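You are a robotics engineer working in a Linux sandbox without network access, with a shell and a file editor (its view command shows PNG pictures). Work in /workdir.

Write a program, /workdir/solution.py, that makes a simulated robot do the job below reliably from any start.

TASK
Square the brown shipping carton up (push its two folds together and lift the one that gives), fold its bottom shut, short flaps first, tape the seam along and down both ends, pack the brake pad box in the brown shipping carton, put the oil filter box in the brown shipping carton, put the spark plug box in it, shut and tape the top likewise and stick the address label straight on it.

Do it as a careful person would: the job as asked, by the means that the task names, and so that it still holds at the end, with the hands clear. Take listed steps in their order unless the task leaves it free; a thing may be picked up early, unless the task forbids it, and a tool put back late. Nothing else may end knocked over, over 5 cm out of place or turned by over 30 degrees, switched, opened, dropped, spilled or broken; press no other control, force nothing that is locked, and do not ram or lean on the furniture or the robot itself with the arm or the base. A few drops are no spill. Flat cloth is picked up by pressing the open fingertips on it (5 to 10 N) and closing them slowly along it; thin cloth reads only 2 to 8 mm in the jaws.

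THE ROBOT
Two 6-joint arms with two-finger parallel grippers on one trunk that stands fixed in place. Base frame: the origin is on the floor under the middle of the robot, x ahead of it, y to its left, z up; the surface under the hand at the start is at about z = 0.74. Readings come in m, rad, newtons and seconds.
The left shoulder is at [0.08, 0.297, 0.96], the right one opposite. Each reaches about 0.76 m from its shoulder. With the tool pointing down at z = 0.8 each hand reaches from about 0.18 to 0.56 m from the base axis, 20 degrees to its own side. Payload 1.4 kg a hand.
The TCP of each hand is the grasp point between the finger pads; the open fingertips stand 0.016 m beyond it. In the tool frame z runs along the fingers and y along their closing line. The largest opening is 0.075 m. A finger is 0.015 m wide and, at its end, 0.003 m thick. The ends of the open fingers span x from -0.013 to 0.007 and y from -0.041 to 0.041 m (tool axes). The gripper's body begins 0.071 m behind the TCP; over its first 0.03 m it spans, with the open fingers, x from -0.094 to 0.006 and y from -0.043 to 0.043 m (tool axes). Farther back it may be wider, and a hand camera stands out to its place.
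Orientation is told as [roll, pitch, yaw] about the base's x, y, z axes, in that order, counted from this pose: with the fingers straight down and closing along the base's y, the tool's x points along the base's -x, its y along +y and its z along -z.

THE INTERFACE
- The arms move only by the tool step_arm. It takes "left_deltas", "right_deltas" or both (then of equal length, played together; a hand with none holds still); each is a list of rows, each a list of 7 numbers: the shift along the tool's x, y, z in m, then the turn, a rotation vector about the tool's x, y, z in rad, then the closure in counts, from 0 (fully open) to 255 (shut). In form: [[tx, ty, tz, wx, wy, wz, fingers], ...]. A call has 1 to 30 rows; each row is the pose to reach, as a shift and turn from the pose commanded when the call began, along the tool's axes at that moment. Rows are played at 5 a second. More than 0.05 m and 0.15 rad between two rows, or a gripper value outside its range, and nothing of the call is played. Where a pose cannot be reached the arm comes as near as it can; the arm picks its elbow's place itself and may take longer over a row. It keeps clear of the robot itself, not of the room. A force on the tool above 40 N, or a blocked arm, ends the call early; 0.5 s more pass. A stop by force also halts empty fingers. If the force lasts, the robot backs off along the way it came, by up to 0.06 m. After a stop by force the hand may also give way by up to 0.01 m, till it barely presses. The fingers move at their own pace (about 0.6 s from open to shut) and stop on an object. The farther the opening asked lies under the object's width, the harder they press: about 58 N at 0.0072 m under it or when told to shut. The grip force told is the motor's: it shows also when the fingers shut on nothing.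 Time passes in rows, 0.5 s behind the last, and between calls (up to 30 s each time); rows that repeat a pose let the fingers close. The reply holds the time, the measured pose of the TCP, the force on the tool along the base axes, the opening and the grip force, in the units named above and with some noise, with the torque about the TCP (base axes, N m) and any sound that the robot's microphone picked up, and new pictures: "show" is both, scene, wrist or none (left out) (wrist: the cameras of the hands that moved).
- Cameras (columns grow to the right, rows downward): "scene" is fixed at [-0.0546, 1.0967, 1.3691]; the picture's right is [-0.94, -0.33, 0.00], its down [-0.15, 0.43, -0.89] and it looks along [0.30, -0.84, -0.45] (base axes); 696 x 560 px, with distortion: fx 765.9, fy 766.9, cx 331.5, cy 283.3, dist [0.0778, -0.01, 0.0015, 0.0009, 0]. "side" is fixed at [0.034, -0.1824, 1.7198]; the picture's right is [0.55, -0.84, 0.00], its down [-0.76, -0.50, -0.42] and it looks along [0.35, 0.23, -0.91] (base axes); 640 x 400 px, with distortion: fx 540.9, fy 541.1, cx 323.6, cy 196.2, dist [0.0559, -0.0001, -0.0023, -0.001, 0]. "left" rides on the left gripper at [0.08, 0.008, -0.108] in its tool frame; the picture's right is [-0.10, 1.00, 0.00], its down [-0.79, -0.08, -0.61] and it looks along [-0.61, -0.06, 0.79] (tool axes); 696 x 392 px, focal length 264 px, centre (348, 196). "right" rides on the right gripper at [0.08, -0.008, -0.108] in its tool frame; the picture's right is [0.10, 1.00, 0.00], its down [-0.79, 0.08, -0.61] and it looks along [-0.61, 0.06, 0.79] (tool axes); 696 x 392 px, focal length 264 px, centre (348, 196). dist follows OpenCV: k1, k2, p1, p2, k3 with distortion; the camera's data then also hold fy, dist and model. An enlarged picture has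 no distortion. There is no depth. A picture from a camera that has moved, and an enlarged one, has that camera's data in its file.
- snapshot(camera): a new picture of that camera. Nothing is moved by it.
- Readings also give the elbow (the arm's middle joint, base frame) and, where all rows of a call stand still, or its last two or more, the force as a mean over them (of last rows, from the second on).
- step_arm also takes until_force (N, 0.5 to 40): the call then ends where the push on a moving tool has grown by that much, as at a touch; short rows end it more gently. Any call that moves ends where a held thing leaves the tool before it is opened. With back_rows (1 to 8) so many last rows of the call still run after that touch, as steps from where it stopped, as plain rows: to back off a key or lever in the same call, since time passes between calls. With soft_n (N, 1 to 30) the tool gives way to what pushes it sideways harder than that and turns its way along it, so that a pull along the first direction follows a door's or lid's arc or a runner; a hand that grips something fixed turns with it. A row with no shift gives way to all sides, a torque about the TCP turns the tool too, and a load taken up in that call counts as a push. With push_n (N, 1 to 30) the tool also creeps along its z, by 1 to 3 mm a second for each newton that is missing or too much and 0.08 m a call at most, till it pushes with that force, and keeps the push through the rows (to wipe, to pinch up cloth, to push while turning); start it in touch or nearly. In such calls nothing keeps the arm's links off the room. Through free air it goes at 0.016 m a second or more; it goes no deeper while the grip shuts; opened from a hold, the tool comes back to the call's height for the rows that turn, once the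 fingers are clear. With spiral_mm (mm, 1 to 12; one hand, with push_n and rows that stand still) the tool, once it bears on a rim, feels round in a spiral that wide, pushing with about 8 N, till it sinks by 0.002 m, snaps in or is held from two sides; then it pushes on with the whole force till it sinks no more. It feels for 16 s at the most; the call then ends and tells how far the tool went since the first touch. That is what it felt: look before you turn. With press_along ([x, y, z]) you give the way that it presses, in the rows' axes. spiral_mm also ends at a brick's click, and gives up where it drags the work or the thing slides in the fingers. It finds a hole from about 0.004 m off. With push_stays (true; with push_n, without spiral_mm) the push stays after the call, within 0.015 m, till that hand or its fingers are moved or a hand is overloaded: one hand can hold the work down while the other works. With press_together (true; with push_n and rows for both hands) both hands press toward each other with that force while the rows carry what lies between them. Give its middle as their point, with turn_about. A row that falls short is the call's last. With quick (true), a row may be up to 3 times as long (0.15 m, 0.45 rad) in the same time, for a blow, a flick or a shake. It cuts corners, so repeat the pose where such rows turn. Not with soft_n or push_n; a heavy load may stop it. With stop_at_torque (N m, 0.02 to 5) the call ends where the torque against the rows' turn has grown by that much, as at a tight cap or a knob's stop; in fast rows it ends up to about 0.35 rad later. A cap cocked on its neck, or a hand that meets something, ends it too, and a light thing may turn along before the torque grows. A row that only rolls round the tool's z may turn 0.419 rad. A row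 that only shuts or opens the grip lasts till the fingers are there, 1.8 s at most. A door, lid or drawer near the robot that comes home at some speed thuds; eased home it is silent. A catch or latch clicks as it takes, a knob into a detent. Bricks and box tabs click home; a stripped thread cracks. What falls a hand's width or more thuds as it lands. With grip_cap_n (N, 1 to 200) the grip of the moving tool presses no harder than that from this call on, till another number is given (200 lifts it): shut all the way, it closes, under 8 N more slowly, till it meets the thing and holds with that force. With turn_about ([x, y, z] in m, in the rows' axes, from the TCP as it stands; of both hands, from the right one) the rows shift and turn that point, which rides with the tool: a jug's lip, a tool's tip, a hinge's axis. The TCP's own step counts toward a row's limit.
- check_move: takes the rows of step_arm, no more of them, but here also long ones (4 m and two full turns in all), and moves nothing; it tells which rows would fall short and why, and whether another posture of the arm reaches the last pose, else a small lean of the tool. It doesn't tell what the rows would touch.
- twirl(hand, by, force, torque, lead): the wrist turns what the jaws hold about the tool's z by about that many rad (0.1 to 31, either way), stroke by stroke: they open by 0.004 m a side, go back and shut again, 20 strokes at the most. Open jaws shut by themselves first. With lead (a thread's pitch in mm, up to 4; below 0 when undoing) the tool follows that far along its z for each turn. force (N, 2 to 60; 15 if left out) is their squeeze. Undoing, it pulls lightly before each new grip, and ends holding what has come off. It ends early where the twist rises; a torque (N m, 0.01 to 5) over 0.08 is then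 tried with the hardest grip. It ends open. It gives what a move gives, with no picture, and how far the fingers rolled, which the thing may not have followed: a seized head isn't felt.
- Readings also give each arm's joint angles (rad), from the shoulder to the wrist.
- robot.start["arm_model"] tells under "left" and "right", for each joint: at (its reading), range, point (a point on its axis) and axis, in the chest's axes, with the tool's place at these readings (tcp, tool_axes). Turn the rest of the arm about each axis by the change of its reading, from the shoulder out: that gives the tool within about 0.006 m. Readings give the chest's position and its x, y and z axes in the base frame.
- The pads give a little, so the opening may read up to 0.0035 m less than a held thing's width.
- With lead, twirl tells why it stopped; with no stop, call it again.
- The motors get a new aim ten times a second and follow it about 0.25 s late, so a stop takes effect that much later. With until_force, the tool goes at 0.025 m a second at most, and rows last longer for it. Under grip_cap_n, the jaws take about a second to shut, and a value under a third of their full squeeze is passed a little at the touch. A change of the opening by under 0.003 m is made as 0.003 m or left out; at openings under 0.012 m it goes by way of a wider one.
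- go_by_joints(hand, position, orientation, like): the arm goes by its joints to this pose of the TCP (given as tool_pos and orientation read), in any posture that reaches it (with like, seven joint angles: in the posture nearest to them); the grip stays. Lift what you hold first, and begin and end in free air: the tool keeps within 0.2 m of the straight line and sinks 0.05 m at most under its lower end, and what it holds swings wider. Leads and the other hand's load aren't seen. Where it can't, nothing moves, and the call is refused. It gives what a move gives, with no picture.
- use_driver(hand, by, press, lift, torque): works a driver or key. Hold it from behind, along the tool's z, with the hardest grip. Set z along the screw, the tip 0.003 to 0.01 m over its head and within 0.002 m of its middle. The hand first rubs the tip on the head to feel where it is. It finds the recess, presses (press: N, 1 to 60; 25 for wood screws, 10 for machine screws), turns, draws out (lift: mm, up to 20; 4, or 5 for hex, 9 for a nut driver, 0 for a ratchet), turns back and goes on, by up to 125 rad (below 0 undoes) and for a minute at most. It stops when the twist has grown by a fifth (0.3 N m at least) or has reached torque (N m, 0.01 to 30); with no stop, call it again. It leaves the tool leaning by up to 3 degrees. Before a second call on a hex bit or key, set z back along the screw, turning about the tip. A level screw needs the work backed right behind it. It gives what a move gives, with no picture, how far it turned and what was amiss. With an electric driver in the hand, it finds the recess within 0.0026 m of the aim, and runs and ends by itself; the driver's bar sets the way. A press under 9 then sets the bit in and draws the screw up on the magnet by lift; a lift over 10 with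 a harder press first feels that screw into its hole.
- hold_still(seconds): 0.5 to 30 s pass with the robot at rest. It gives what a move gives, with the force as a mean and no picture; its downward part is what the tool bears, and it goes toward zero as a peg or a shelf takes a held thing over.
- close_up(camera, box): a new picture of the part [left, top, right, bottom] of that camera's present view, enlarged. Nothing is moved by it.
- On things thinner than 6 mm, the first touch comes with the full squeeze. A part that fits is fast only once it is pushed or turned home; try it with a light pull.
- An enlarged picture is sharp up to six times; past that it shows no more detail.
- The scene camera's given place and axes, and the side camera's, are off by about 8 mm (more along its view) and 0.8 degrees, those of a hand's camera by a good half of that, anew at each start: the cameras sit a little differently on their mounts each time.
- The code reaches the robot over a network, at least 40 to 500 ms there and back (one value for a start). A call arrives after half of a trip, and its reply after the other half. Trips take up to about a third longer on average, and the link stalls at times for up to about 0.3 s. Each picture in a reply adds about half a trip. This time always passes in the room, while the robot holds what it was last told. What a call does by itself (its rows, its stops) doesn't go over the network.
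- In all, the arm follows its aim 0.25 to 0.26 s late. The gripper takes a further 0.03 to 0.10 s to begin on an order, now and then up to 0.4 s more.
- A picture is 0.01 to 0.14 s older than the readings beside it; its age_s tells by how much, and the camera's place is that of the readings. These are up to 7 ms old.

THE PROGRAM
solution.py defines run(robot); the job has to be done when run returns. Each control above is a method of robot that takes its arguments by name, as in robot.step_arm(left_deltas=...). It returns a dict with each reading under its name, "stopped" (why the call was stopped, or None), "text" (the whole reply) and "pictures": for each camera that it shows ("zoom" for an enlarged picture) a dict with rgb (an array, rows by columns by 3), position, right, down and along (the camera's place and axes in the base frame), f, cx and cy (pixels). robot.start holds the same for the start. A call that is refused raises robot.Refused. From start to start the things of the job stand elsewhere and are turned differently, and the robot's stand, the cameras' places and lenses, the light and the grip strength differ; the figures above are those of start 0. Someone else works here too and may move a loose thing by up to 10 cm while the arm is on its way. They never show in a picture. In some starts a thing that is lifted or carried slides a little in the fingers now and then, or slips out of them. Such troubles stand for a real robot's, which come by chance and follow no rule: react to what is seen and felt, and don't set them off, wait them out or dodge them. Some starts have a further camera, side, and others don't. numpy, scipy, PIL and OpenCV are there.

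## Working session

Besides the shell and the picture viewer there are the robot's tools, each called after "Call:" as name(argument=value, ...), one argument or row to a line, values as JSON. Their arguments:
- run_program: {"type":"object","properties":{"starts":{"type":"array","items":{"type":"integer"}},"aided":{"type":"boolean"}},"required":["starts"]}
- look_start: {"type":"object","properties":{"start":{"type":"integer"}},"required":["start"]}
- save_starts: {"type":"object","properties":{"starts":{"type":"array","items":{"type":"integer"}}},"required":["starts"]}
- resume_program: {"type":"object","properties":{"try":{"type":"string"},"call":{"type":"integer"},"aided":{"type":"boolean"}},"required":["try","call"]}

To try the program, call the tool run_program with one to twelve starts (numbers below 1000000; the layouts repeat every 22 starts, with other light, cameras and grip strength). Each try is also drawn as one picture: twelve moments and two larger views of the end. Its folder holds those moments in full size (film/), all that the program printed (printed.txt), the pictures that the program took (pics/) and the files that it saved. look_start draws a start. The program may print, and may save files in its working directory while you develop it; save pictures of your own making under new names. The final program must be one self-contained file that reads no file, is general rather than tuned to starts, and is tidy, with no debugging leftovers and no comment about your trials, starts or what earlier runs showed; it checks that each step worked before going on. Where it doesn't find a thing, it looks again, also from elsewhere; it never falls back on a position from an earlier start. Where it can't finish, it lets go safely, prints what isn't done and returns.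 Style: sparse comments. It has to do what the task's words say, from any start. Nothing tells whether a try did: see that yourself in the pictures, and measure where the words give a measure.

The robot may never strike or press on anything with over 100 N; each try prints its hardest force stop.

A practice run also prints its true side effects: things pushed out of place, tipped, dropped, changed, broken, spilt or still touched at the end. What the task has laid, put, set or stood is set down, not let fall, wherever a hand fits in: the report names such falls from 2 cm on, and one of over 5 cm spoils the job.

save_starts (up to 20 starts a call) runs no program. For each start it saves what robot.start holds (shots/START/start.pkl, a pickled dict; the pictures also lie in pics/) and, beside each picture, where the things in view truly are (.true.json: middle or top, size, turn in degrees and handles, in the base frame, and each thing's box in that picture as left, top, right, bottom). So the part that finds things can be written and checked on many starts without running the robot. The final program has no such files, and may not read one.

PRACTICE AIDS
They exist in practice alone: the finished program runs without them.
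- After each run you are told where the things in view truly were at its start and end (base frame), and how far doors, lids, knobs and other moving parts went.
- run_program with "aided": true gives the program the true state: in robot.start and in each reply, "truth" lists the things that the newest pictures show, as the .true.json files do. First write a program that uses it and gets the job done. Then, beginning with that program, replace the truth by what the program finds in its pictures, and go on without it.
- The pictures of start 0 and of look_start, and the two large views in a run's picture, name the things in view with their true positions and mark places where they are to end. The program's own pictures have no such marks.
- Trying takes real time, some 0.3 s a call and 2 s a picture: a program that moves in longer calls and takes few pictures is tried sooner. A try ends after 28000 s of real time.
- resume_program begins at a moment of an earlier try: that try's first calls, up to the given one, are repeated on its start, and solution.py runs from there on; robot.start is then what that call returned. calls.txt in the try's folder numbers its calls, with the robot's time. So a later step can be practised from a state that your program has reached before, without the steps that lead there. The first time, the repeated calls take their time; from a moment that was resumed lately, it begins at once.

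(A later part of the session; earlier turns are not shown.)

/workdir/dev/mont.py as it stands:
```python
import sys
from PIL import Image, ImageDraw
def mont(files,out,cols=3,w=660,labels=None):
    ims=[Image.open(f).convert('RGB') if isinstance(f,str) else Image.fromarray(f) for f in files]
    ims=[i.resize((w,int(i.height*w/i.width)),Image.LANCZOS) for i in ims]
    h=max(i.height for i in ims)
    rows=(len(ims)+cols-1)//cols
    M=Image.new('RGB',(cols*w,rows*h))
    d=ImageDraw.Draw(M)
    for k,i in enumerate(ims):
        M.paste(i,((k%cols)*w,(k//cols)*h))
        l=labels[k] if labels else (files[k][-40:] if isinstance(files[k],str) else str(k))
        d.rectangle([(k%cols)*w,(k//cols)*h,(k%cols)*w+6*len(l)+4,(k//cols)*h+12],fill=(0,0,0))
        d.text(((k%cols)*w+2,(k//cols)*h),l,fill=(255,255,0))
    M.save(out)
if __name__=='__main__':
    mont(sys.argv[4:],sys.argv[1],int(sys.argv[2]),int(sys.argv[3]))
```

```bash
cd /workdir && ls dev runs && cat dev/kin.py
```

```text
dev:
b0.sh
core0.py
core1.py
dv.py
e1.py
e2.py
e3.py
e4.py
e5.py
e6.py
f1.py
g1.py
g2.py
g3.py
g4.py
g5.py
k0.py
k1.py
kin.py
lg.py
mont.py
shape.py

runs:
003_start1
004_start0
005_start21
006_start21
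007_start21
008_start21
009_start5
010_start0
import math

import cv2
import numpy as np
from scipy import ndimage
from scipy.optimize import least_squares
from scipy.spatial.transform import Rotation

UP = np.array([0.0, 0.0, 1.0])
DOWN_POSE = np.diag([-1.0, 1.0, -1.0])
SIDES = ("left", "right")
rad = math.radians
deg = math.degrees


def vec(*a):
    return np.array(a, float)


def unit(v):
    v = np.asarray(v, float)
    return v / (np.linalg.norm(v) + 1e-12)


def rot(v):
    return Rotation.from_rotvec(np.asarray(v, float)).as_matrix()


def rotvec(R):
    return Rotation.from_matrix(R).as_rotvec()


def rx(a):
    c, s = math.cos(a), math.sin(a)
    return np.array([[1, 0, 0], [0, c, -s], [0, s, c]])


def ry(a):
    c, s = math.cos(a), math.sin(a)
    return np.array([[c, 0, s], [0, 1, 0], [-s, 0, c]])


def rz(a):
    c, s = math.cos(a), math.sin(a)
    return np.array([[c, -s, 0], [s, c, 0], [0, 0, 1]])


def wrap(a, period=2 * math.pi):
    return (a + period / 2) % period - period / 2


def pose(p=(0, 0, 0), R=None):
    T = np.eye(4)
    T[:3, 3] = p
    if R is not None:
        T[:3, :3] = R
    return T


def inv(T):
    return pose(-T[:3, :3].T @ T[:3, 3], T[:3, :3].T)


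def apply(T, p):
    return np.asarray(p, float) @ T[:3, :3].T + T[:3, 3]


def shifted(T, d):
    return pose(T[:3, 3] + d, T[:3, :3])


def turned(T, point, turn):
    R = rot(turn)
    return pose(point + R @ (T[:3, 3] - point), R @ T[:3, :3])


def blend(A, B, t):
    return pose(A[:3, 3] + t * (B[:3, 3] - A[:3, 3]), rot(t * rotvec(B[:3, :3] @ A[:3, :3].T)) @ A[:3, :3])


def gap(A, B):
    return np.linalg.norm(A[:3, 3] - B[:3, 3]), np.linalg.norm(rotvec(B[:3, :3] @ A[:3, :3].T))


def axes(z, x=None, y=None):
    z = unit(z)
    if y is None:
        y = np.cross(z, x)
    y = unit(y - z * np.dot(y, z))
    return np.column_stack([np.cross(y, z), y, z])


def down(yaw=0.0, pitch=0.0):
    """Fingers down, turned by yaw; a positive pitch lifts them away from the camera's side."""
    return rz(yaw) @ ry(-pitch) @ DOWN_POSE


BASE = {"left": vec(0.06, 0.3, 0.96), "right": vec(0.06, -0.3, 0.96)}
UPPER, FORE, FORE_BEND = 0.264, math.hypot(0.245, 0.06), math.atan2(0.06, 0.245)
WRIST, HAND, OFFSET = 0.074, 0.1663, 0.044
LOW = vec(-2.583, -1.536, 0.035, -1.536, 0.035, -2.059)
HIGH = vec(3.019, 2.059, 3.054, 1.536, 3.107, 2.059)


def joint_signs(side):
    return -1.0 if side == "left" else 1.0


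def links(side, q):
    """Shoulder, elbow, wrist and hand points, and the tool's pose, for six joint angles."""
    s = joint_signs(side)
    R = rz(s * q[0])
    shoulder = BASE[side] + R @ vec(0.02, 0, 0)
    R = R @ ry(q[1])
    elbow = shoulder + R @ vec(0, 0, UPPER)
    R = R @ ry(q[2] - math.pi / 2)
    wrist = elbow + R @ vec(0.245, 0, 0.06)
    R = R @ ry(q[3] - math.pi / 2)
    cross = wrist + R @ vec(0, 0, -WRIST)
    R = R @ rx(-s * (q[4] - math.pi / 2)) @ rz(-s * q[5])
    return shoulder, elbow, wrist, cross, pose(cross + R @ vec(-OFFSET, 0, -HAND), R @ DOWN_POSE)


def solve(side, T):
    """Joint angles for a tool pose, and how far (rad) they stay inside the arm's limits."""
    s = joint_signs(side)
    R = T[:3, :3]
    c = T[:3, 3] - OFFSET * R[:, 0] - HAND * R[:, 2] - BASE[side]
    yaw = math.atan2(c[1], c[0])
    M = rz(-yaw) @ R @ DOWN_POSE
    pitch = math.atan2(M[0, 2], M[2, 2])
    roll = -math.asin(max(-1.0, min(1.0, M[1, 2])))
    spin = math.atan2(M[1, 0], M[1, 1])
    r = math.hypot(c[0], c[1]) - 0.02 + WRIST * math.sin(pitch)
    h = c[2] + WRIST * math.cos(pitch)
    d = math.hypot(r, h)
    cosine = (d * d - UPPER ** 2 - FORE ** 2) / (2 * UPPER * FORE)
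    bend = math.acos(max(-1.0, min(1.0, cosine)))
    lean = math.atan2(r, h) - math.atan2(FORE * math.sin(bend), UPPER + FORE * math.cos(bend))
    elbow = bend + FORE_BEND
    q = vec(s * yaw, lean, elbow, wrap(pitch - lean - elbow + math.pi), math.pi / 2 - s * roll, -s * spin)
    slack = min((q - LOW).min(), (HIGH - q).min(), (UPPER + FORE - d) * 12)
    return q, slack


def jacobian(side, q):
    """How the TCP shifts and turns with each joint."""
    T = links(side, q)[-1]
    J = np.zeros((6, 6))
    for i in range(6):
        M = links(side, q + 1e-5 * np.eye(6)[i])[-1]
        D = M[:3, :3] @ T[:3, :3].T
        J[:, i] = np.r_[M[:3, 3] - T[:3, 3], D[2, 1], D[0, 2], D[1, 0]] / 1e-5
    return J
```

```bash
cd /workdir && cat dev/core1.py && cat dev/e6.py && cat dev/dv.py && cat dev/shape.py && cat dev/lg.py
```

```text
import pickle, time
np.set_printoptions(precision=4, suppress=True, linewidth=200)
LOG = []
GAIN = vec(80, 80, 80, 10, 10, 10)
BAND = np.radians([0.2, 1.15, 0.9, 0.7, 0.6, 0.55])
TABLE = 0.74

class Arm:
    def __init__(self, side):
        self.side = side
        self.lead = np.zeros(6)
        self.trim = np.zeros(6)
        self.load = None
        self.push = None
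    def sync(self):
        self.cmd = self.pose.copy(); self.aim = self.pose.copy(); self.aim_q = self.q.copy(); self.lead[:] = 0
    def sag(self, q, push):
        out = np.zeros(6)
        loads = [l for l in (self.load, push) if l is not None]
        if loads:
            J = jacobian(self.side, q); R = links(self.side, q)[-1][:3, :3]
            for force, at in loads:
                out += J.T @ np.r_[force, np.cross(R @ at, force)]
        return out / GAIN
    def command(self, T, push):
        q, slack = solve(self.side, T)
        if slack < -0.02: print('  !! out of reach', self.side, round(slack,3), np.round(q,2))
        self.lead = np.clip(self.lead + (q - self.aim_q) / 0.004, -1, 1)
        self.aim, self.aim_q = T, q
        return links(self.side, q + self.lead * BAND + self.trim + self.sag(q, push))[-1]

class Bot:
    def __init__(self, robot):
        self.robot = robot
        self.n = 0
        self.arm = {s: Arm(s) for s in SIDES}
        self.left, self.right = self.arm['left'], self.arm['right']
        self.truth = {}
        self.take(robot.start)
        for a in self.arm.values():
            a.sync(); a.grip = 0 if a.width > 0.07 else 255
    def take(self, r):
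        self.last = r
        for s, a in self.arm.items():
            if s + "_tool_pos" in r:
                R = Rotation.from_euler("xyz", r[s + "_orientation"]).as_matrix() @ DOWN_POSE
                a.pose = pose(r[s + "_tool_pos"], R)
                a.force = vec(*r[s + "_wrist_force"])
                a.width = r[s + "_grip_width"]
                a.q = np.delete(r[s + "_joint angles"], 2)
        if r.get('truth'):
            self.seen = {t['name'].replace('brown shipping carton ',''): t for t in r['truth']}
            self.truth.update(self.seen)
        return r
    def call(self, name, **kw):
        t=time.time()
        r = getattr(self.robot, name)(**kw)
        self.n += 1
        self.take(r)
        LOG.append(dict(n=self.n,name=name,kw=kw,r={k:v for k,v in r.items() if k!='pictures'},real=time.time()-t,pics=list(r.get('pictures') or {}),
                        aim={s:a.aim.copy() for s,a in self.arm.items()}))
        if r.get('stopped'): print('  stop', self.n, r['stopped'][:110])
        for x in r['text'].split('\n'):
            if not re.match(r'(clock|left_|right_|chest|stopped|\w+ joints allow|[\d.]+ times|$)', x): print('  msg', self.n, x[:200])
        return r
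    def save(self):
        pickle.dump(LOG,open('log.pkl','wb'))
    def jump(self, side, T):
        a = self.arm[side]
        e = Rotation.from_matrix(T[:3, :3] @ DOWN_POSE).as_euler("xyz")
        q = solve(side, T)[0]
        r = self.call("go_by_joints", hand=side, position=T[:3, 3].tolist(), orientation=e.tolist(), like=np.insert(q, 2, 0).tolist())
        a.cmd = T.copy(); a.aim = T.copy(); a.aim_q = q; a.lead[:] = 0; a.trim[:] = 0; a.push = None
        return r
    def move(self, left=None, right=None, grip=None, speed=0.15, spin=0.5, hold=1, push=None, **kw):
        paths = {s: (p if isinstance(p, list) else [p]) for s, p in zip(SIDES, (left, right)) if p is not None}
        for s, g in (grip or {}).items():
            self.arm[s].grip = g; paths.setdefault(s, [self.arm[s].aim])
        for s in (push or {}): paths.setdefault(s, [self.arm[s].aim])
        rows = {s: [] for s in paths}
        prev = {s: self.arm[s].aim for s in paths}
        for k in range(max(len(p) for p in paths.values())):
            nxt = {s: paths[s][min(k, len(paths[s]) - 1)] for s in paths}
            n = max(max(gap(prev[s], nxt[s])[0] / speed, gap(prev[s], nxt[s])[1] / spin) for s in paths) * 5
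            n = max(1, math.ceil(n - 1e-6))
            for s in paths:
                rows[s] += [blend(prev[s], nxt[s], (i + 1) / n) for i in range(n)]
            prev = nxt
        for s in paths:
            a = self.arm[s]
            if push and s in push: a.push = push[s]
            rows[s] = [a.command(T, a.push) for T in rows[s]]
        fine = {s: [] for s in paths}
        prev = {s: self.arm[s].cmd for s in paths}
        for k in range(len(next(iter(rows.values())))):
            n = max(1, math.ceil(max(max(gap(prev[s], rows[s][k])[0] / 0.048, gap(prev[s], rows[s][k])[1] / 0.145) for s in paths)))
            for s in paths:
                fine[s] += [blend(prev[s], rows[s][k], (i + 1) / n) for i in range(n)]
                prev[s] = rows[s][k]
        rows = fine
        for s in paths: rows[s] += [rows[s][-1]] * hold
        total = len(next(iter(rows.values())))
        for i in range(0, total, 30):
            args = dict(kw)
            for s in paths:
                B = inv(self.arm[s].cmd)
                args[s + "_deltas"] = [[float(x) for x in (*(B @ T)[:3, 3], *rotvec((B @ T)[:3, :3]), int(self.arm[s].grip))] for T in rows[s][i:i + 30]]
            if i+30<total: args.pop('show',None)
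            r = self.call("step_arm", **args)
            for s in paths:
                if r["stopped"]: self.arm[s].sync()
                else: self.arm[s].cmd = rows[s][i:i + 30][-1]
            if r["stopped"]: break
        return r
    def settle(self, *sides, tol=0.003, tries=3):
        for _ in range(tries):
            off = [s for s in sides if gap(self.arm[s].aim, self.arm[s].pose)[0] > tol or gap(self.arm[s].aim, self.arm[s].pose)[1] > 8*tol]
            if not off: break
            for s in off:
                a = self.arm[s]; e = a.aim_q - a.q
                a.lead = np.clip(a.lead + e / 0.004, -1, 1)
                a.trim += 0.7*np.clip(e, -0.1, 0.1)
            self.move(**{s: self.arm[s].aim for s in off})
    def err(self,s):
        a=self.arm[s]
        return f"e={np.round(1000*(a.pose[:3,3]-a.aim[:3,3]),1)} dq={np.round(np.degrees(a.q-a.aim_q),1)} F={a.force} w={a.width}"
    def state(self, tag='', cams=('scene','side'), also=()):
        tr={}
        for c in cams:
            self.call('snapshot',camera=c); tr.update(self.seen)
        out=' '.join(f"{''.join(w[0] for w in n.split()[:2])}={t['now']:.0f}" for n,t in sorted(tr.items()) if 'now' in t)
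        c=tr.get('brown shipping carton',{})
        print(f"#{self.n} {tag}: {out} c={c.get('centre')} yaw={c.get('yaw')} tilt={c.get('tilt')}", *[tr.get(a) for a in also])
    def zoom(self,cam,pt,size):
        p=self.robot.start['pictures'].get(cam) if cam in ('scene','side') else None
        if p is None: p=self.call('snapshot',camera=cam)['pictures'][cam]
        d=pt-p['position'];z=d@p['along'];u=p['cx']+p['f']*(d@p['right'])/z;v=p['cy']+p['f']*(d@p['down'])/z
        w=size*p['f']/z
        h=w*p['rgb'].shape[0]/p['rgb'].shape[1]
        try: self.call('close_up',camera=cam,box=[int(max(0,u-w)),int(max(0,v-h)),int(min(p['rgb'].shape[1],u+w)),int(min(p['rgb'].shape[0],v+h))])
        except self.robot.Refused as e: print(e)
    def carton(self):
        T=self.truth
        c=vec(*T['brown shipping carton']['centre'])
        return pose((c[0],c[1],0.74),rz(rad(T['brown shipping carton']['yaw']+90)))
def tip(p,R,at=(0,0,0.016)):
    return pose(vec(*p)-R@vec(*at),R)
import re
ROLLER=vec(0.23,-0.036,0.029)
def gunpose(roller,s,phi):
    gx=-UP*math.cos(phi)-s*math.sin(phi); gz=np.cross(UP,s); R=np.column_stack([gx,np.cross(gz,gx),gz])
    return pose(roller-R@ROLLER,R)
def run(robot):
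  b=Bot(robot)
  try:
    g=b.truth['red tape gun'];G=pose((*g['handles'][0][:2],TABLE),rz(rad(g['yaw'])))
    H=pose((0.025,0,0.026),down(0,rad(40)))
    b.jump('left',pose((0.3,0.3,0.95),down(0,0)))
    T=G@H
    b.jump('right',shifted(T,vec(-0.02,0,0.1)))
    b.move(right=shifted(T,vec(-0.01,0,0.04)));b.settle('right');print(b.err('right'))
    b.move(right=T,speed=0.04);b.settle('right');print(b.err('right'))
    b.call('snapshot',camera='right')
    b.move(grip={'right':255},hold=5,show='wrist');print('shut',b.err('right'),b.last['right_gripper_force'])
    b.right.trim[:]=0
    b.move(right=shifted(T,vec(0,0,0.15)),speed=0.05,hold=3,show='wrist');print('lift',b.err('right'))
    b.state('lifted',also=['red tape gun'])
    s=-vec(math.cos(rad(15)),math.sin(rad(15)),0)
    P=vec(0.44,-0.03,0.765)
    A=gunpose(P+vec(0,0,0.1),s,rad(35))@H
    q0=b.right.aim_q;q1=solve('right',A)[0];print(q0,q1)
    mid=shifted(b.right.aim,vec(0,0.1,0.1));q0=solve('right',mid)[0]
    b.move(right=mid,hold=3);print('mid',b.err('right'))
    for k in range(1,5):
        b.move(right=links('right',q0+(q1-q0)*k/4)[-1],hold=3,speed=0.1,spin=0.4);print('turn',b.err('right'))
    b.settle('right');print('settled',b.err('right'),np.degrees(b.right.trim))
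    b.state('ready',also=['red tape gun'])
    print('expect',apply(b.right.pose@inv(H),[[0.094,0.0175,0.029],[0,0,0.029]]))
    b.call('snapshot',camera='right')
    b.zoom('scene',P+vec(0,0,0.1),0.2)
  finally: b.save()
import json,os,pickle,sys,glob
sys.path.insert(0,'/workdir/dev')
from kin import *
from PIL import Image
from mont import mont
np.set_printoptions(precision=4,suppress=True,linewidth=200)
def start(s): return pickle.load(open(f'/workdir/shots/{s}/start.pkl','rb'))
def truth(s):
    T={}
    for p in glob.glob(f'/workdir/shots/{s}/pics/*.true.json'):
        for t in json.load(open(p))['things']: T[t['name'].replace('brown shipping carton ','')]=t
    return T
def load(path):
    d=json.load(open(path[:-4]+'.json'))
    d={k:(np.array(v) if isinstance(v,list) else v) for k,v in d.items()}
    d['rgb']=np.array(Image.open(path).convert('RGB'));return d
def proj(p,X):
    d=np.asarray(X,float)-p['position'];z=d@p['along'];x=d@p['right']/z;y=d@p['down']/z
    if 'dist' in p:
        k1,k2,p1,p2,k3=p['dist'];r=x*x+y*y;f=1+k1*r+k2*r*r+k3*r**3
        x,y=x*f+2*p1*x*y+p2*(r+2*x*x),y*f+p1*(r+2*y*y)+2*p2*x*y
    return np.stack([p['cx']+p['f']*x,p['cy']+p.get('fy',p['f'])*y],-1),z
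def ortho(p,z=0.74,x=(0.1,1.0),y=(-0.85,0.75),res=0.002):
    X,Y=np.meshgrid(np.arange(x[1],x[0],-res),np.arange(y[1],y[0],-res),indexing='ij')
    uv,d=proj(p,np.stack([X,Y,np.full_like(X,z)],-1));uv[d<0.02]=-5
    return cv2.remap(p['rgb'],uv[...,0].astype('f4'),uv[...,1].astype('f4'),cv2.INTER_LINEAR)


def block(lo, hi, step=0.012):
    grid = [np.linspace(a, b, max(2, int(math.ceil((b - a) / step)) + 1)) for a, b in zip(lo, hi)]
    P = np.stack(np.meshgrid(*grid, indexing="ij"), -1).reshape(-1, 3)
    return P[(np.isclose(P, lo) | np.isclose(P, hi)).any(1)]


def ring(radius, count=10):
    a = np.arange(count) * 2 * math.pi / count
    return np.stack([radius * np.cos(a), radius * np.sin(a), 0 * a], -1)


TIP = vec(-0.002, 0, 0.016)
FINGER = [(0.016, -0.009, 0.003), (0.008, -0.01, 0.005), (0.0, -0.012, 0.008), (-0.01, -0.015, 0.012),
          (-0.02, -0.019, 0.016), (-0.03, -0.024, 0.021), (-0.04, -0.031, 0.026), (-0.05, -0.043, 0.031),
          (-0.06, -0.07, 0.036), (-0.068, -0.092, 0.04)]
PALM = np.vstack([block((-0.094, -0.046, -0.096), (0.006, 0.046, -0.072), 0.016)]
                 + [ring(0.03) + (-OFFSET, 0, z) for z in np.arange(-0.11, -0.2, -0.02)]
                 + [block((-0.01, -0.008, -0.132), (0.075, 0.008, -0.12), 0.02),
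                    block((0.07, -0.022, -0.136), (0.106, 0.022, -0.1), 0.02)])


def finger_points(width):
    P = [(x, s * (width / 2 + y), z) for z, back, thick in FINGER for s in (-1, 1)
         for x in np.linspace(back, 0.006, 2 + int(-back / 0.02)) for y in (0, thick)]
    return np.array(P)


def arm_points(side, q):
    """Points on the wrist motor and the forearm, with the radius round each."""
    shoulder, elbow, wrist, cross, T = links(side, q)
    out = unit(np.cross(np.cross(wrist - cross, rz(joint_signs(side) * q[0])[:, 0] + unit(wrist - elbow) * 1e-3), wrist - cross))
    out = np.cross(rz(joint_signs(side) * q[0])[:, 1], unit(wrist - cross))
    P = [cross + 0.06 * out, (cross + wrist) / 2 + 0.03 * out, wrist]
    P += [elbow + t * (wrist - elbow) for t in (0, 0.2, 0.4, 0.6, 0.8)]
    return np.array(P), vec(0.038, 0.035, 0.038, 0.045, 0.04, 0.035, 0.033, 0.033)
from dv import *
L=pickle.load(open(sys.argv[1]+'/log.pkl','rb'))
a=int(sys.argv[2]) if len(sys.argv)>2 else 0; z=int(sys.argv[3]) if len(sys.argv)>3 else 9999
for l in L:
    if not a<=l['n']<=z or l['name'] in('snapshot','close_up'): continue
    r=l['r']
    print(l['n'],l['name'],r['clock'],*[f"{s[0]}:{r[s+'_tool_pos']} {np.round(np.degrees(r[s+'_orientation'])).astype(int)} F{r[s+'_wrist_force']} w{r[s+'_grip_width']}" for s in SIDES if s+'_deltas' in l['kw'] or l['kw'].get('hand')==s],(r['stopped'] or '')[:150], *[x[:170] for x in r['text'].split('\n') if 'reach' in x or 'sound' in x or 'hear' in x])
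```

View /workdir/start0/pics/000_scene.png

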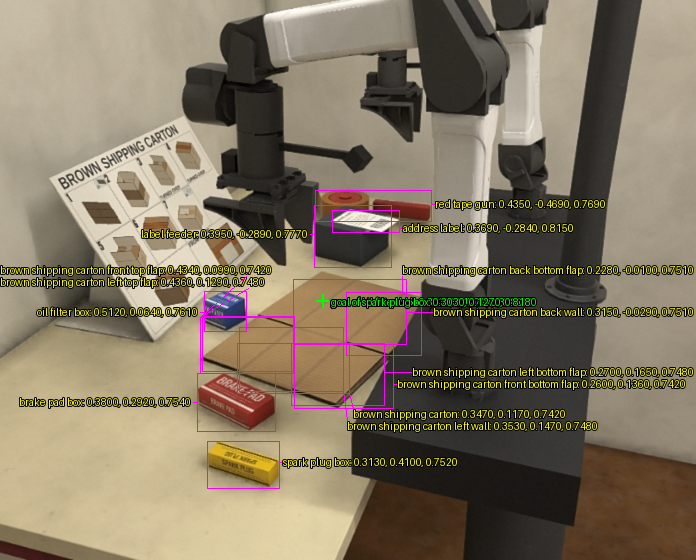

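```bash
cd /workdir && ls runs/010_start0 runs/010_start0/pics && cat runs/010_start0/printed.txt && cat runs/010_start0/calls.txt | cut -c1-150 && cat shots/0/pics/000_scene.true.json | head -c 6000
```

```text
runs/010_start0:
calls.txt
film
film.png
log.pkl
pics
printed.txt
solution.py

runs/010_start0/pics:
000_left.json
000_left.png
000_right.json
000_right.png
000_scene.json
000_scene.png
000_side.json
000_side.png
010_right.json
010_right.png
011_right.json
011_right.png
013_right.json
013_right.png
014_scene.json
014_scene.png
015_side.json
015_side.png
026_scene.json
026_scene.png
027_side.json
027_side.png
028_right.json
028_right.png
029_zoom.json
029_zoom.png
e=[-0.9  1.   0.5] dq=[-0.1 -0.1 -0.2  0.9 -0.2 -0.1] F=[-1.  -0.8  2.6] w=0.075
e=[ 1.1 -1.5  1.1] dq=[-0.1  0.  -0.  -0.5 -0.   0. ] F=[ 2.4 -2.7 -3.6] w=0.075
  msg 9 taken
shut e=[ 1.3 -2.   2.3] dq=[-0.1 -0.3  0.3 -0.8  0.1  0.3] F=[ 2.7 -3.7 -0.5] w=0.0218 58.4
lift e=[-18.9   8.2 -18.3] dq=[-0.   1.   1.1  3.2  2.1  0.3] F=[-1.2 -0.2 -7.8] w=0.0218
  msg 12 taken
  msg 13 taken
#13 lifted: bb=0 bw=178 fb=0 ft=0 lb=0 lt=0 lw=2 rb=-0 c=[0.347, 0.117, 0.742] yaw=-102.0 tilt=0 {'name': 'red tape gun', 'centre': [0.414, -0.457, 0.893], 'size': [0.307, 0.125, 0.058], 'yaw': 3.0, 'tilt': 6, 'foot_top_z': [0.848, 0.938], 'handles': [[0.322, -0.479, 0.903]]}
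[-0.6789  0.0132  2.163   0.3935  1.1458 -0.5696] [ 0.2936 -0.0161  2.0312  0.4855  0.7168  1.6105]
mid e=[-16.1   4.  -19.2] dq=[0.6 0.9 1.2 3.3 1.8 0.1] F=[ 0.2  0.  -6.5] w=0.0218
turn e=[-16.6  -1.2 -24.1] dq=[0.3 1.8 1.1 4.  2.3 0.1] F=[-0.2  0.2 -1.7] w=0.0218
turn e=[-14.4  -8.3 -25.4] dq=[-0.6  1.6  1.   4.5  2.4 -0.4] F=[-0.1 -1.8 -1.1] w=0.0218
turn e=[ -9.2  -7.8 -28.1] dq=[-0.2  1.2  1.8  3.6  3.   0.3] F=[-0.8 -0.7 -0.8] w=0.0218
turn e=[ -2.   -5.4 -29.3] dq=[0.1 1.6 1.1 3.5 3.7 0.8] F=[ 0.3  0.2 -1.8] w=0.0218
settled e=[-1.3 -0.8 -2. ] dq=[-0.  -0.1  0.3  0.3  0.   0.1] F=[-1.9  0.  -6.3] w=0.0218 [-0.164  -1.0114 -1.2651 -3.6331 -3.6352 -0.7824]
  msg 22 taken
  msg 23 taken
#23 ready: bb=0 bt=0 bw=178 fb=0 ft=0 lb=0 lt=0 lw=2 rb=-0 c=[0.347, 0.117, 0.742] yaw=-102.0 tilt=0 {'name': 'red tape gun', 'centre': [0.406, -0.041, 1.001], 'size': [0.307, 0.125, 0.058], 'yaw': 13.0, 'tilt': 88, 'foot_top_z': [0.839, 1.162], 'handles': [[0.339, -0.058, 1.066]]}
expect [[ 0.4052 -0.0399  1.0046]
 [ 0.3399 -0.0572  1.0722]]
  msg 24 taken
1 0.9 s go_by_joints
2 2.2 s go_by_joints
3 3.6 s step_arm
4 4.6 s step_arm
5 5.7 s step_arm
6 7.7 s step_arm
7 8.8 s step_arm
8 9.8 s step_arm
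9 9.9 s snapshot
10 12.2 s step_arm
11 16.5 s step_arm
12 16.7 s snapshot
13 16.9 s snapshot
14 19.2 s step_arm
15 21.7 s step_arm
16 24.1 s step_arm
17 26.5 s step_arm
18 29.0 s step_arm
19 30.2 s step_arm
20 31.3 s step_arm
21 32.3 s step_arm
22 32.4 s snapshot
23 32.6 s snapshot
24 32.8 s snapshot
25 33.0 s close_up
{"time_s": 0.0, "things": [{"name": "brown shipping carton", "centre": [0.347, 0.117, 0.742], "size": [0.21, 0.101, 0.004], "yaw": -102.0, "tilt": 0, "foot_top_z": [0.74, 0.743], "box": [237, 343, 349, 393]}, {"name": "brake pad box", "centre": [0.38, 0.292, 0.754], "size": [0.1, 0.052, 0.028], "yaw": 161.0, "tilt": 0, "foot_top_z": [0.74, 0.768], "box": [197, 373, 275, 431]}, {"name": "brown shipping carton inside", "top": [0.303, 0.127, 0.818], "size": [0.198, 0.138], "yaw": -102.0}, {"name": "oil filter box", "centre": [0.512, 0.064, 0.761], "size": [0.05, 0.05, 0.042], "yaw": 162.0, "tilt": 0, "foot_top_z": [0.74, 0.782], "box": [204, 291, 246, 331]}, {"name": "spark plug box", "centre": [0.313, 0.41, 0.752], "size": [0.088, 0.025, 0.025], "yaw": -6.0, "tilt": 0, "foot_top_z": [0.74, 0.765], "box": [207, 441, 279, 488]}, {"name": "address label", "centre": [0.369, -0.284, 0.815], "size": [0.076, 0.114, 0.0], "yaw": -101.0, "tilt": 0, "foot_top_z": [0.814, 0.816], "box": [332, 210, 399, 232]}, {"name": "label feeder", "centre": [0.395, -0.289, 0.777], "size": [0.12, 0.118, 0.075], "yaw": -101.0, "tilt": 0, "foot_top_z": [0.74, 0.815], "box": [314, 205, 391, 267]}, {"name": "brown shipping carton left bottom flap", "centre": [0.27, 0.165, 0.748], "handles": [[0.236, 0.148, 0.749]], "moves": "turns", "axis": [-0.21, -0.98, 0.03], "pivot": [0.308, 0.157, 0.748], "now": 0.0, "shut_open": [90.0, 0.0], "box": [291, 343, 384, 405]}, {"name": "red tape gun", "centre":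 [0.435, -0.469, 0.769], "size": [0.307, 0.125, 0.058], "yaw": 1.0, "tilt": 0, "foot_top_z": [0.74, 0.798], "handles": [[0.341, -0.487, 0.769]], "box": [315, 190, 431, 221]}, {"name": "brown shipping carton left wall", "centre": [0.353, 0.147, 0.748], "moves": "turns", "axis": [-0.98, 0.21, 0.0], "pivot": [0.337, 0.074, 0.749], "now": 2.0, "shut_open": [90.0, 0.0], "box": [239, 327, 343, 391]}, {"name": "brown shipping carton front bottom flap", "centre": [0.26, 0.136, 0.742], "handles": [[0.238, 0.176, 0.742]], "moves": "turns", "axis": [0.21, 0.98, 0.0], "pivot": [0.297, 0.128, 0.742], "now": 0.0, "shut_open": [90.0, 0.0], "box": [294, 344, 393, 408]}, {"name": "brown shipping carton left top flap", "centre": [0.436, 0.129, 0.748], "handles": [[0.465, 0.122, 0.748]], "moves": "turns", "axis": [0.21, 0.98, -0.03], "pivot": [0.399, 0.137, 0.748], "now": 0.0, "shut_open": [90.0, 0.0], "box": [202, 316, 294, 371]}, {"name": "brown shipping carton front top flap", "centre": [0.434, 0.099, 0.742], "handles": [[0.463, 0.092, 0.742]], "moves": "turns", "axis": [-0.21, -0.98, 0.0], "pivot": [0.396, 0.107, 0.742], "now": 0.0, "shut_open": [90.0, 0.0], "box": [200, 317, 293, 373]}, {"name": "brown shipping carton back bottom flap", "centre": [0.228, -0.01, 0.751], "handles": [[0.192, -0.037, 0.751]], "moves": "turns", "axis": [-0.21, -0.98, 0.0], "pivot": [0.266, -0.018, 0.751], "now": 0.0, "shut_open": [90.0, 0.0], "box": [346, 292, 421, 355]}, {"name": "brown shipping carton back wall", "centre": [0.315, -0.029, 0.751], "moves": "turns", "axis": [-0.98, 0.21, 0.0], "pivot": [0.293, -0.132, 0.749], "now": 178.0, "shut_open": [90.0, 0.0], "box": [293, 279, 406, 344]}, {"name": "brown shipping carton right top flap", "centre": [0.392, -0.077, 0.744], "handles": [[0.421, -0.083, 0.744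]], "moves": "turns", "axis": [-0.21, -0.98, 0.03], "pivot": [0.354, -0.068, 0.744], "now": -0.0, "shut_open": [90.0, 0.0]}]}
```

```bash
cd /workdir && python3 dev/mont.py /tmp/m.png 2 800 runs/010_start0/pics/029_zoom.png runs/010_start0/pics/028_right.png runs/010_start0/pics/026_scene.png runs/010_start0/pics/027_side.png
```

```text
(no output)
```

View /tmp/m.png

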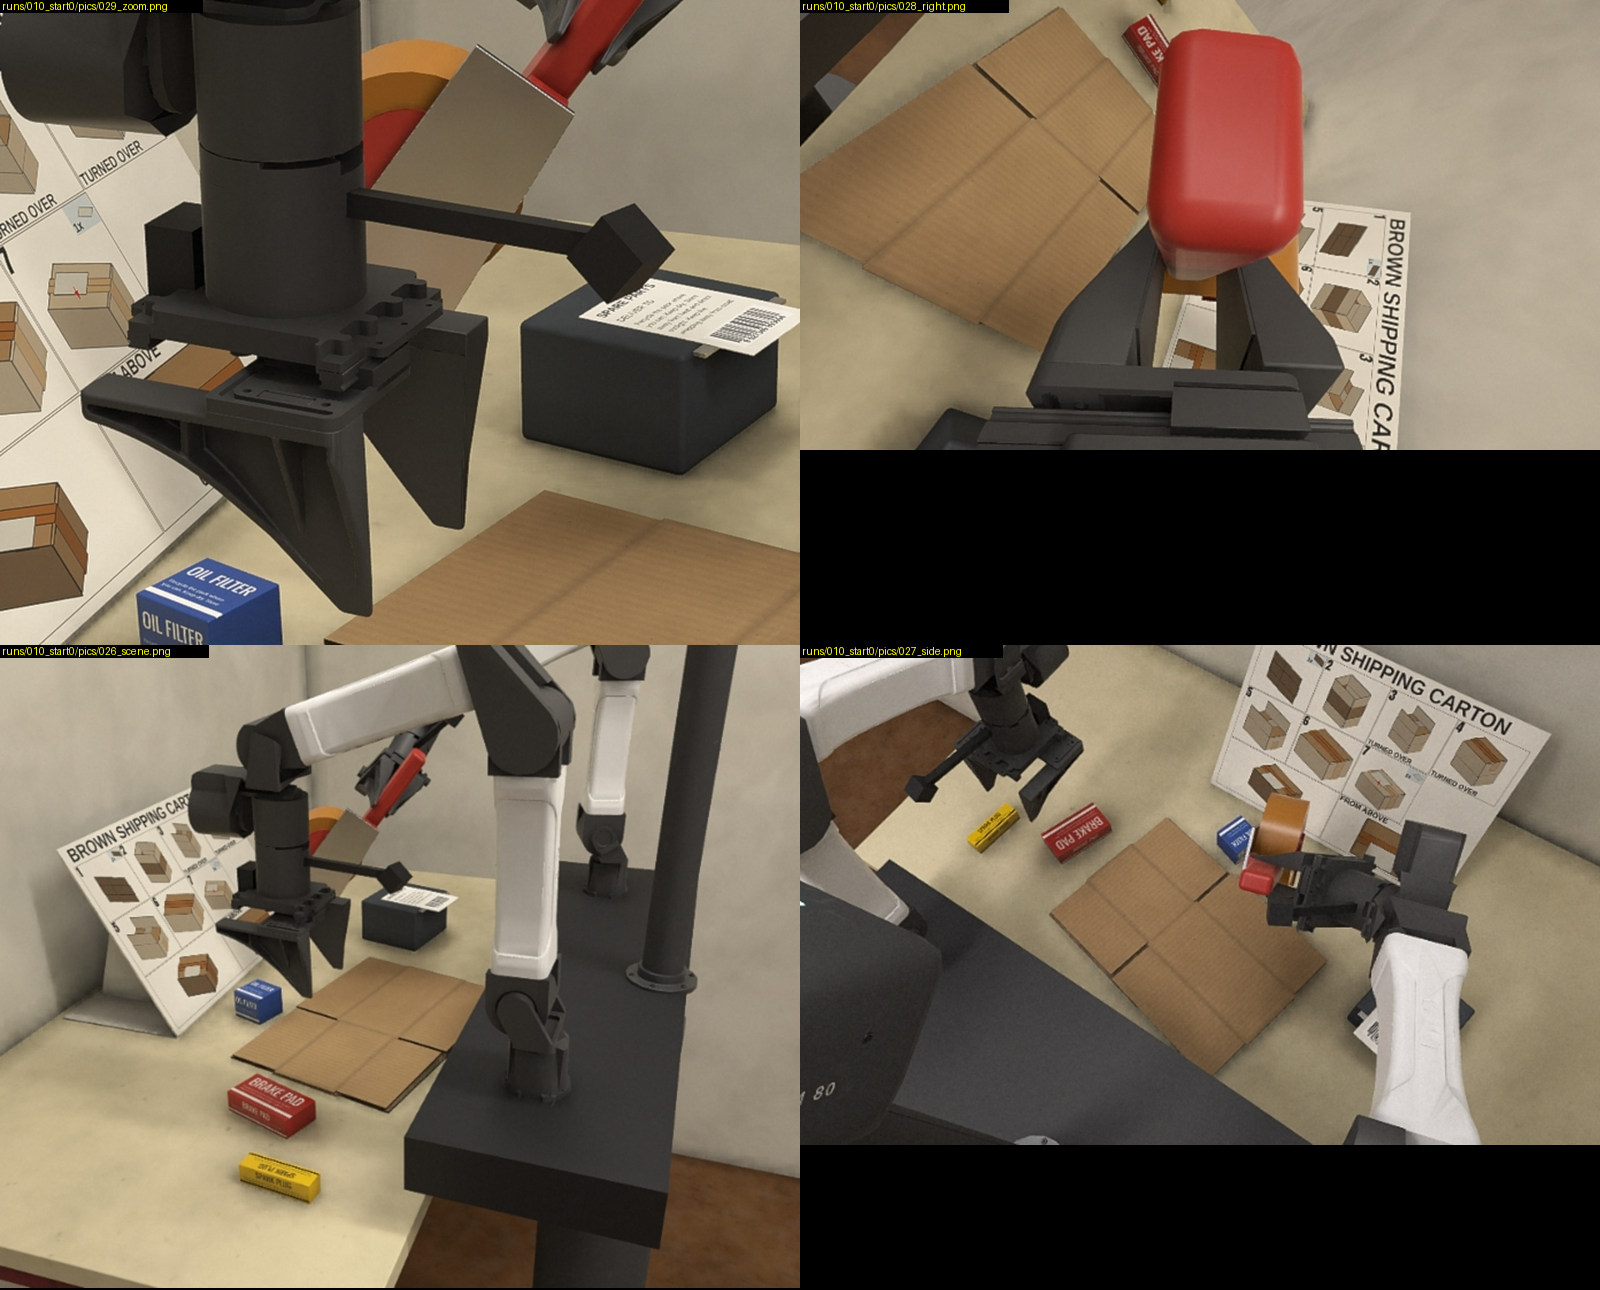

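```bash
cd /workdir && ls runs/*/pics/*zoom*.png && cat dev/g3.py && cat dev/g4.py dev/g5.py | head -60
```

```text
runs/003_start1/pics/001_zoom.png
runs/003_start1/pics/002_zoom.png
runs/003_start1/pics/003_zoom.png
runs/003_start1/pics/004_zoom.png
runs/003_start1/pics/005_zoom.png
runs/003_start1/pics/006_zoom.png
runs/003_start1/pics/007_zoom.png
runs/003_start1/pics/008_zoom.png
runs/003_start1/pics/009_zoom.png
runs/004_start0/pics/003_zoom.png
runs/004_start0/pics/006_zoom.png
runs/004_start0/pics/010_zoom.png
runs/004_start0/pics/013_zoom.png
runs/004_start0/pics/017_zoom.png
runs/004_start0/pics/019_zoom.png
runs/004_start0/pics/021_zoom.png
runs/004_start0/pics/023_zoom.png
runs/004_start0/pics/025_zoom.png
runs/008_start21/pics/069_zoom.png
runs/008_start21/pics/070_zoom.png
runs/010_start0/pics/029_zoom.png
from dv import *
def view(p,G,z,x=(-0.09,0.28),y=(-0.07,0.11),res=0.0004):
    X,Y=np.meshgrid(np.arange(x[0],x[1],res),np.arange(y[1],y[0],-res))
    uv,d=proj(p,apply(G,np.stack([X,Y,np.full_like(X,z)],-1)));uv[d<0.02]=-5
    im=cv2.remap(p['rgb'],uv[...,0].astype('f4'),uv[...,1].astype('f4'),cv2.INTER_CUBIC)
    for a in np.arange(-0.08,0.28,0.02):
        u=int(round((a-x[0])/res));im[::4,u]=(0,255,255);cv2.putText(im,f'{a*100:.0f}',(u,12),0,0.4,(0,0,255))
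    for a in np.arange(-0.06,0.11,0.02):
        v=int(round((y[1]-a)/res));im[v,::4]=(0,255,255);cv2.putText(im,f'{a*100:.0f}',(0,v),0,0.4,(0,0,255))
    return im
if __name__=='__main__':
    ims=[]
    g=truth(9)['red tape gun'];G=pose((*g['handles'][0][:2],0.74),rz(rad(g['yaw'])))
    p=start(9)['pictures']['scene']
    ims+=[view(p,G,0.055),view(p,G,0.0)]
    p=load('runs/003_start1/pics/009_zoom.png');G=pose((0.38,-0.565,0.74),rz(rad(3)))
    ims+=[view(p,G,0.055),view(p,G,0.002)]
    mont(ims,'tmp/a.png',2,925)
from dv import *
exec(open('dev/shape.py').read())
ims=[]
for f,s,side in [('runs/004_start0/pics/021_zoom.png',0,'left'),('runs/004_start0/pics/025_zoom.png',0,'left'),('shots/1/pics/000_scene.png',1,'right'),('shots/10/pics/000_scene.png',10,'right'),('shots/8/pics/000_scene.png',8,'left'),('shots/6/pics/000_scene.png',6,'right')]:
    p=load(f);d=start(s);q=np.delete(d['arm_model'][side]['at'],2);T=links(side,q)[-1]
    im=p['rgb'].copy()
    uv,z=proj(p,apply(T,np.vstack([PALM,finger_points(0.075)])))
    for u in uv: cv2.circle(im,tuple(np.round(u).astype(int)),1,(0,255,0),-1)
    P,r=arm_points(side,q);uv,z=proj(p,P)
    for u,rr,zz in zip(uv,r,z): cv2.circle(im,tuple(np.round(u).astype(int)),int(rr*p['f']/zz),(255,0,0),1)
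    uv,z=proj(p,[[0.17,.4,.89],[0.17,-.4,.89],[0.17,-.4,.82],[0.17,.4,.82]])
    cv2.polylines(im,[np.round(uv).astype(np.int32)],True,(0,255,255))
    ims.append(im)
mont(ims,'tmp/a.png',3,660)
from dv import *
L=pickle.load(open('runs/005_start21/log.pkl','rb'))
cmd={};D={s:[] for s in SIDES}
for l in L[:-6]:
    r=l['r'];kw=l['kw']
    for s in SIDES:
        if l['name']=='go_by_joints' and kw['hand']==s:
            cmd[s]=pose(kw['position'],Rotation.from_euler('xyz',kw['orientation']).as_matrix()@DOWN_POSE)
        elif s+'_deltas' in kw:
            d=kw[s+'_deltas'][-1];cmd[s]=cmd[s]@pose(d[:3],rot(d[3:6]))
        else: continue
        q=np.delete(r[s+'_joint angles'],2);J=jacobian(s,q)
        D[s].append(np.r_[solve(s,cmd[s])[0]-q,-J.T@np.r_[r[s+'_wrist_force'],r[s+'_wrist_torque']]])
for s in SIDES:
    A=np.array(D[s])
    for i in range(6):
        c=np.polyfit(A[:,i],A[:,6+i],1);print(s,i,c,np.std(A[:,6+i]-np.polyval(c,A[:,i])),np.std(A[:,6+i]))
A=np.array(D['right']);print(np.c_[np.degrees(A[-13:,:6]),A[-13:,6:]].round(2))
print(np.c_[np.degrees(A[18:30,:6]),A[18:30,6:]].round(2))
```

```bash
cd /workdir && python3 dev/g3.py && python3 dev/mont.py /tmp/m.png 2 700 runs/010_start0/pics/010_right.png runs/003_start1/pics/009_zoom.png
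```

```text
(no output)
```

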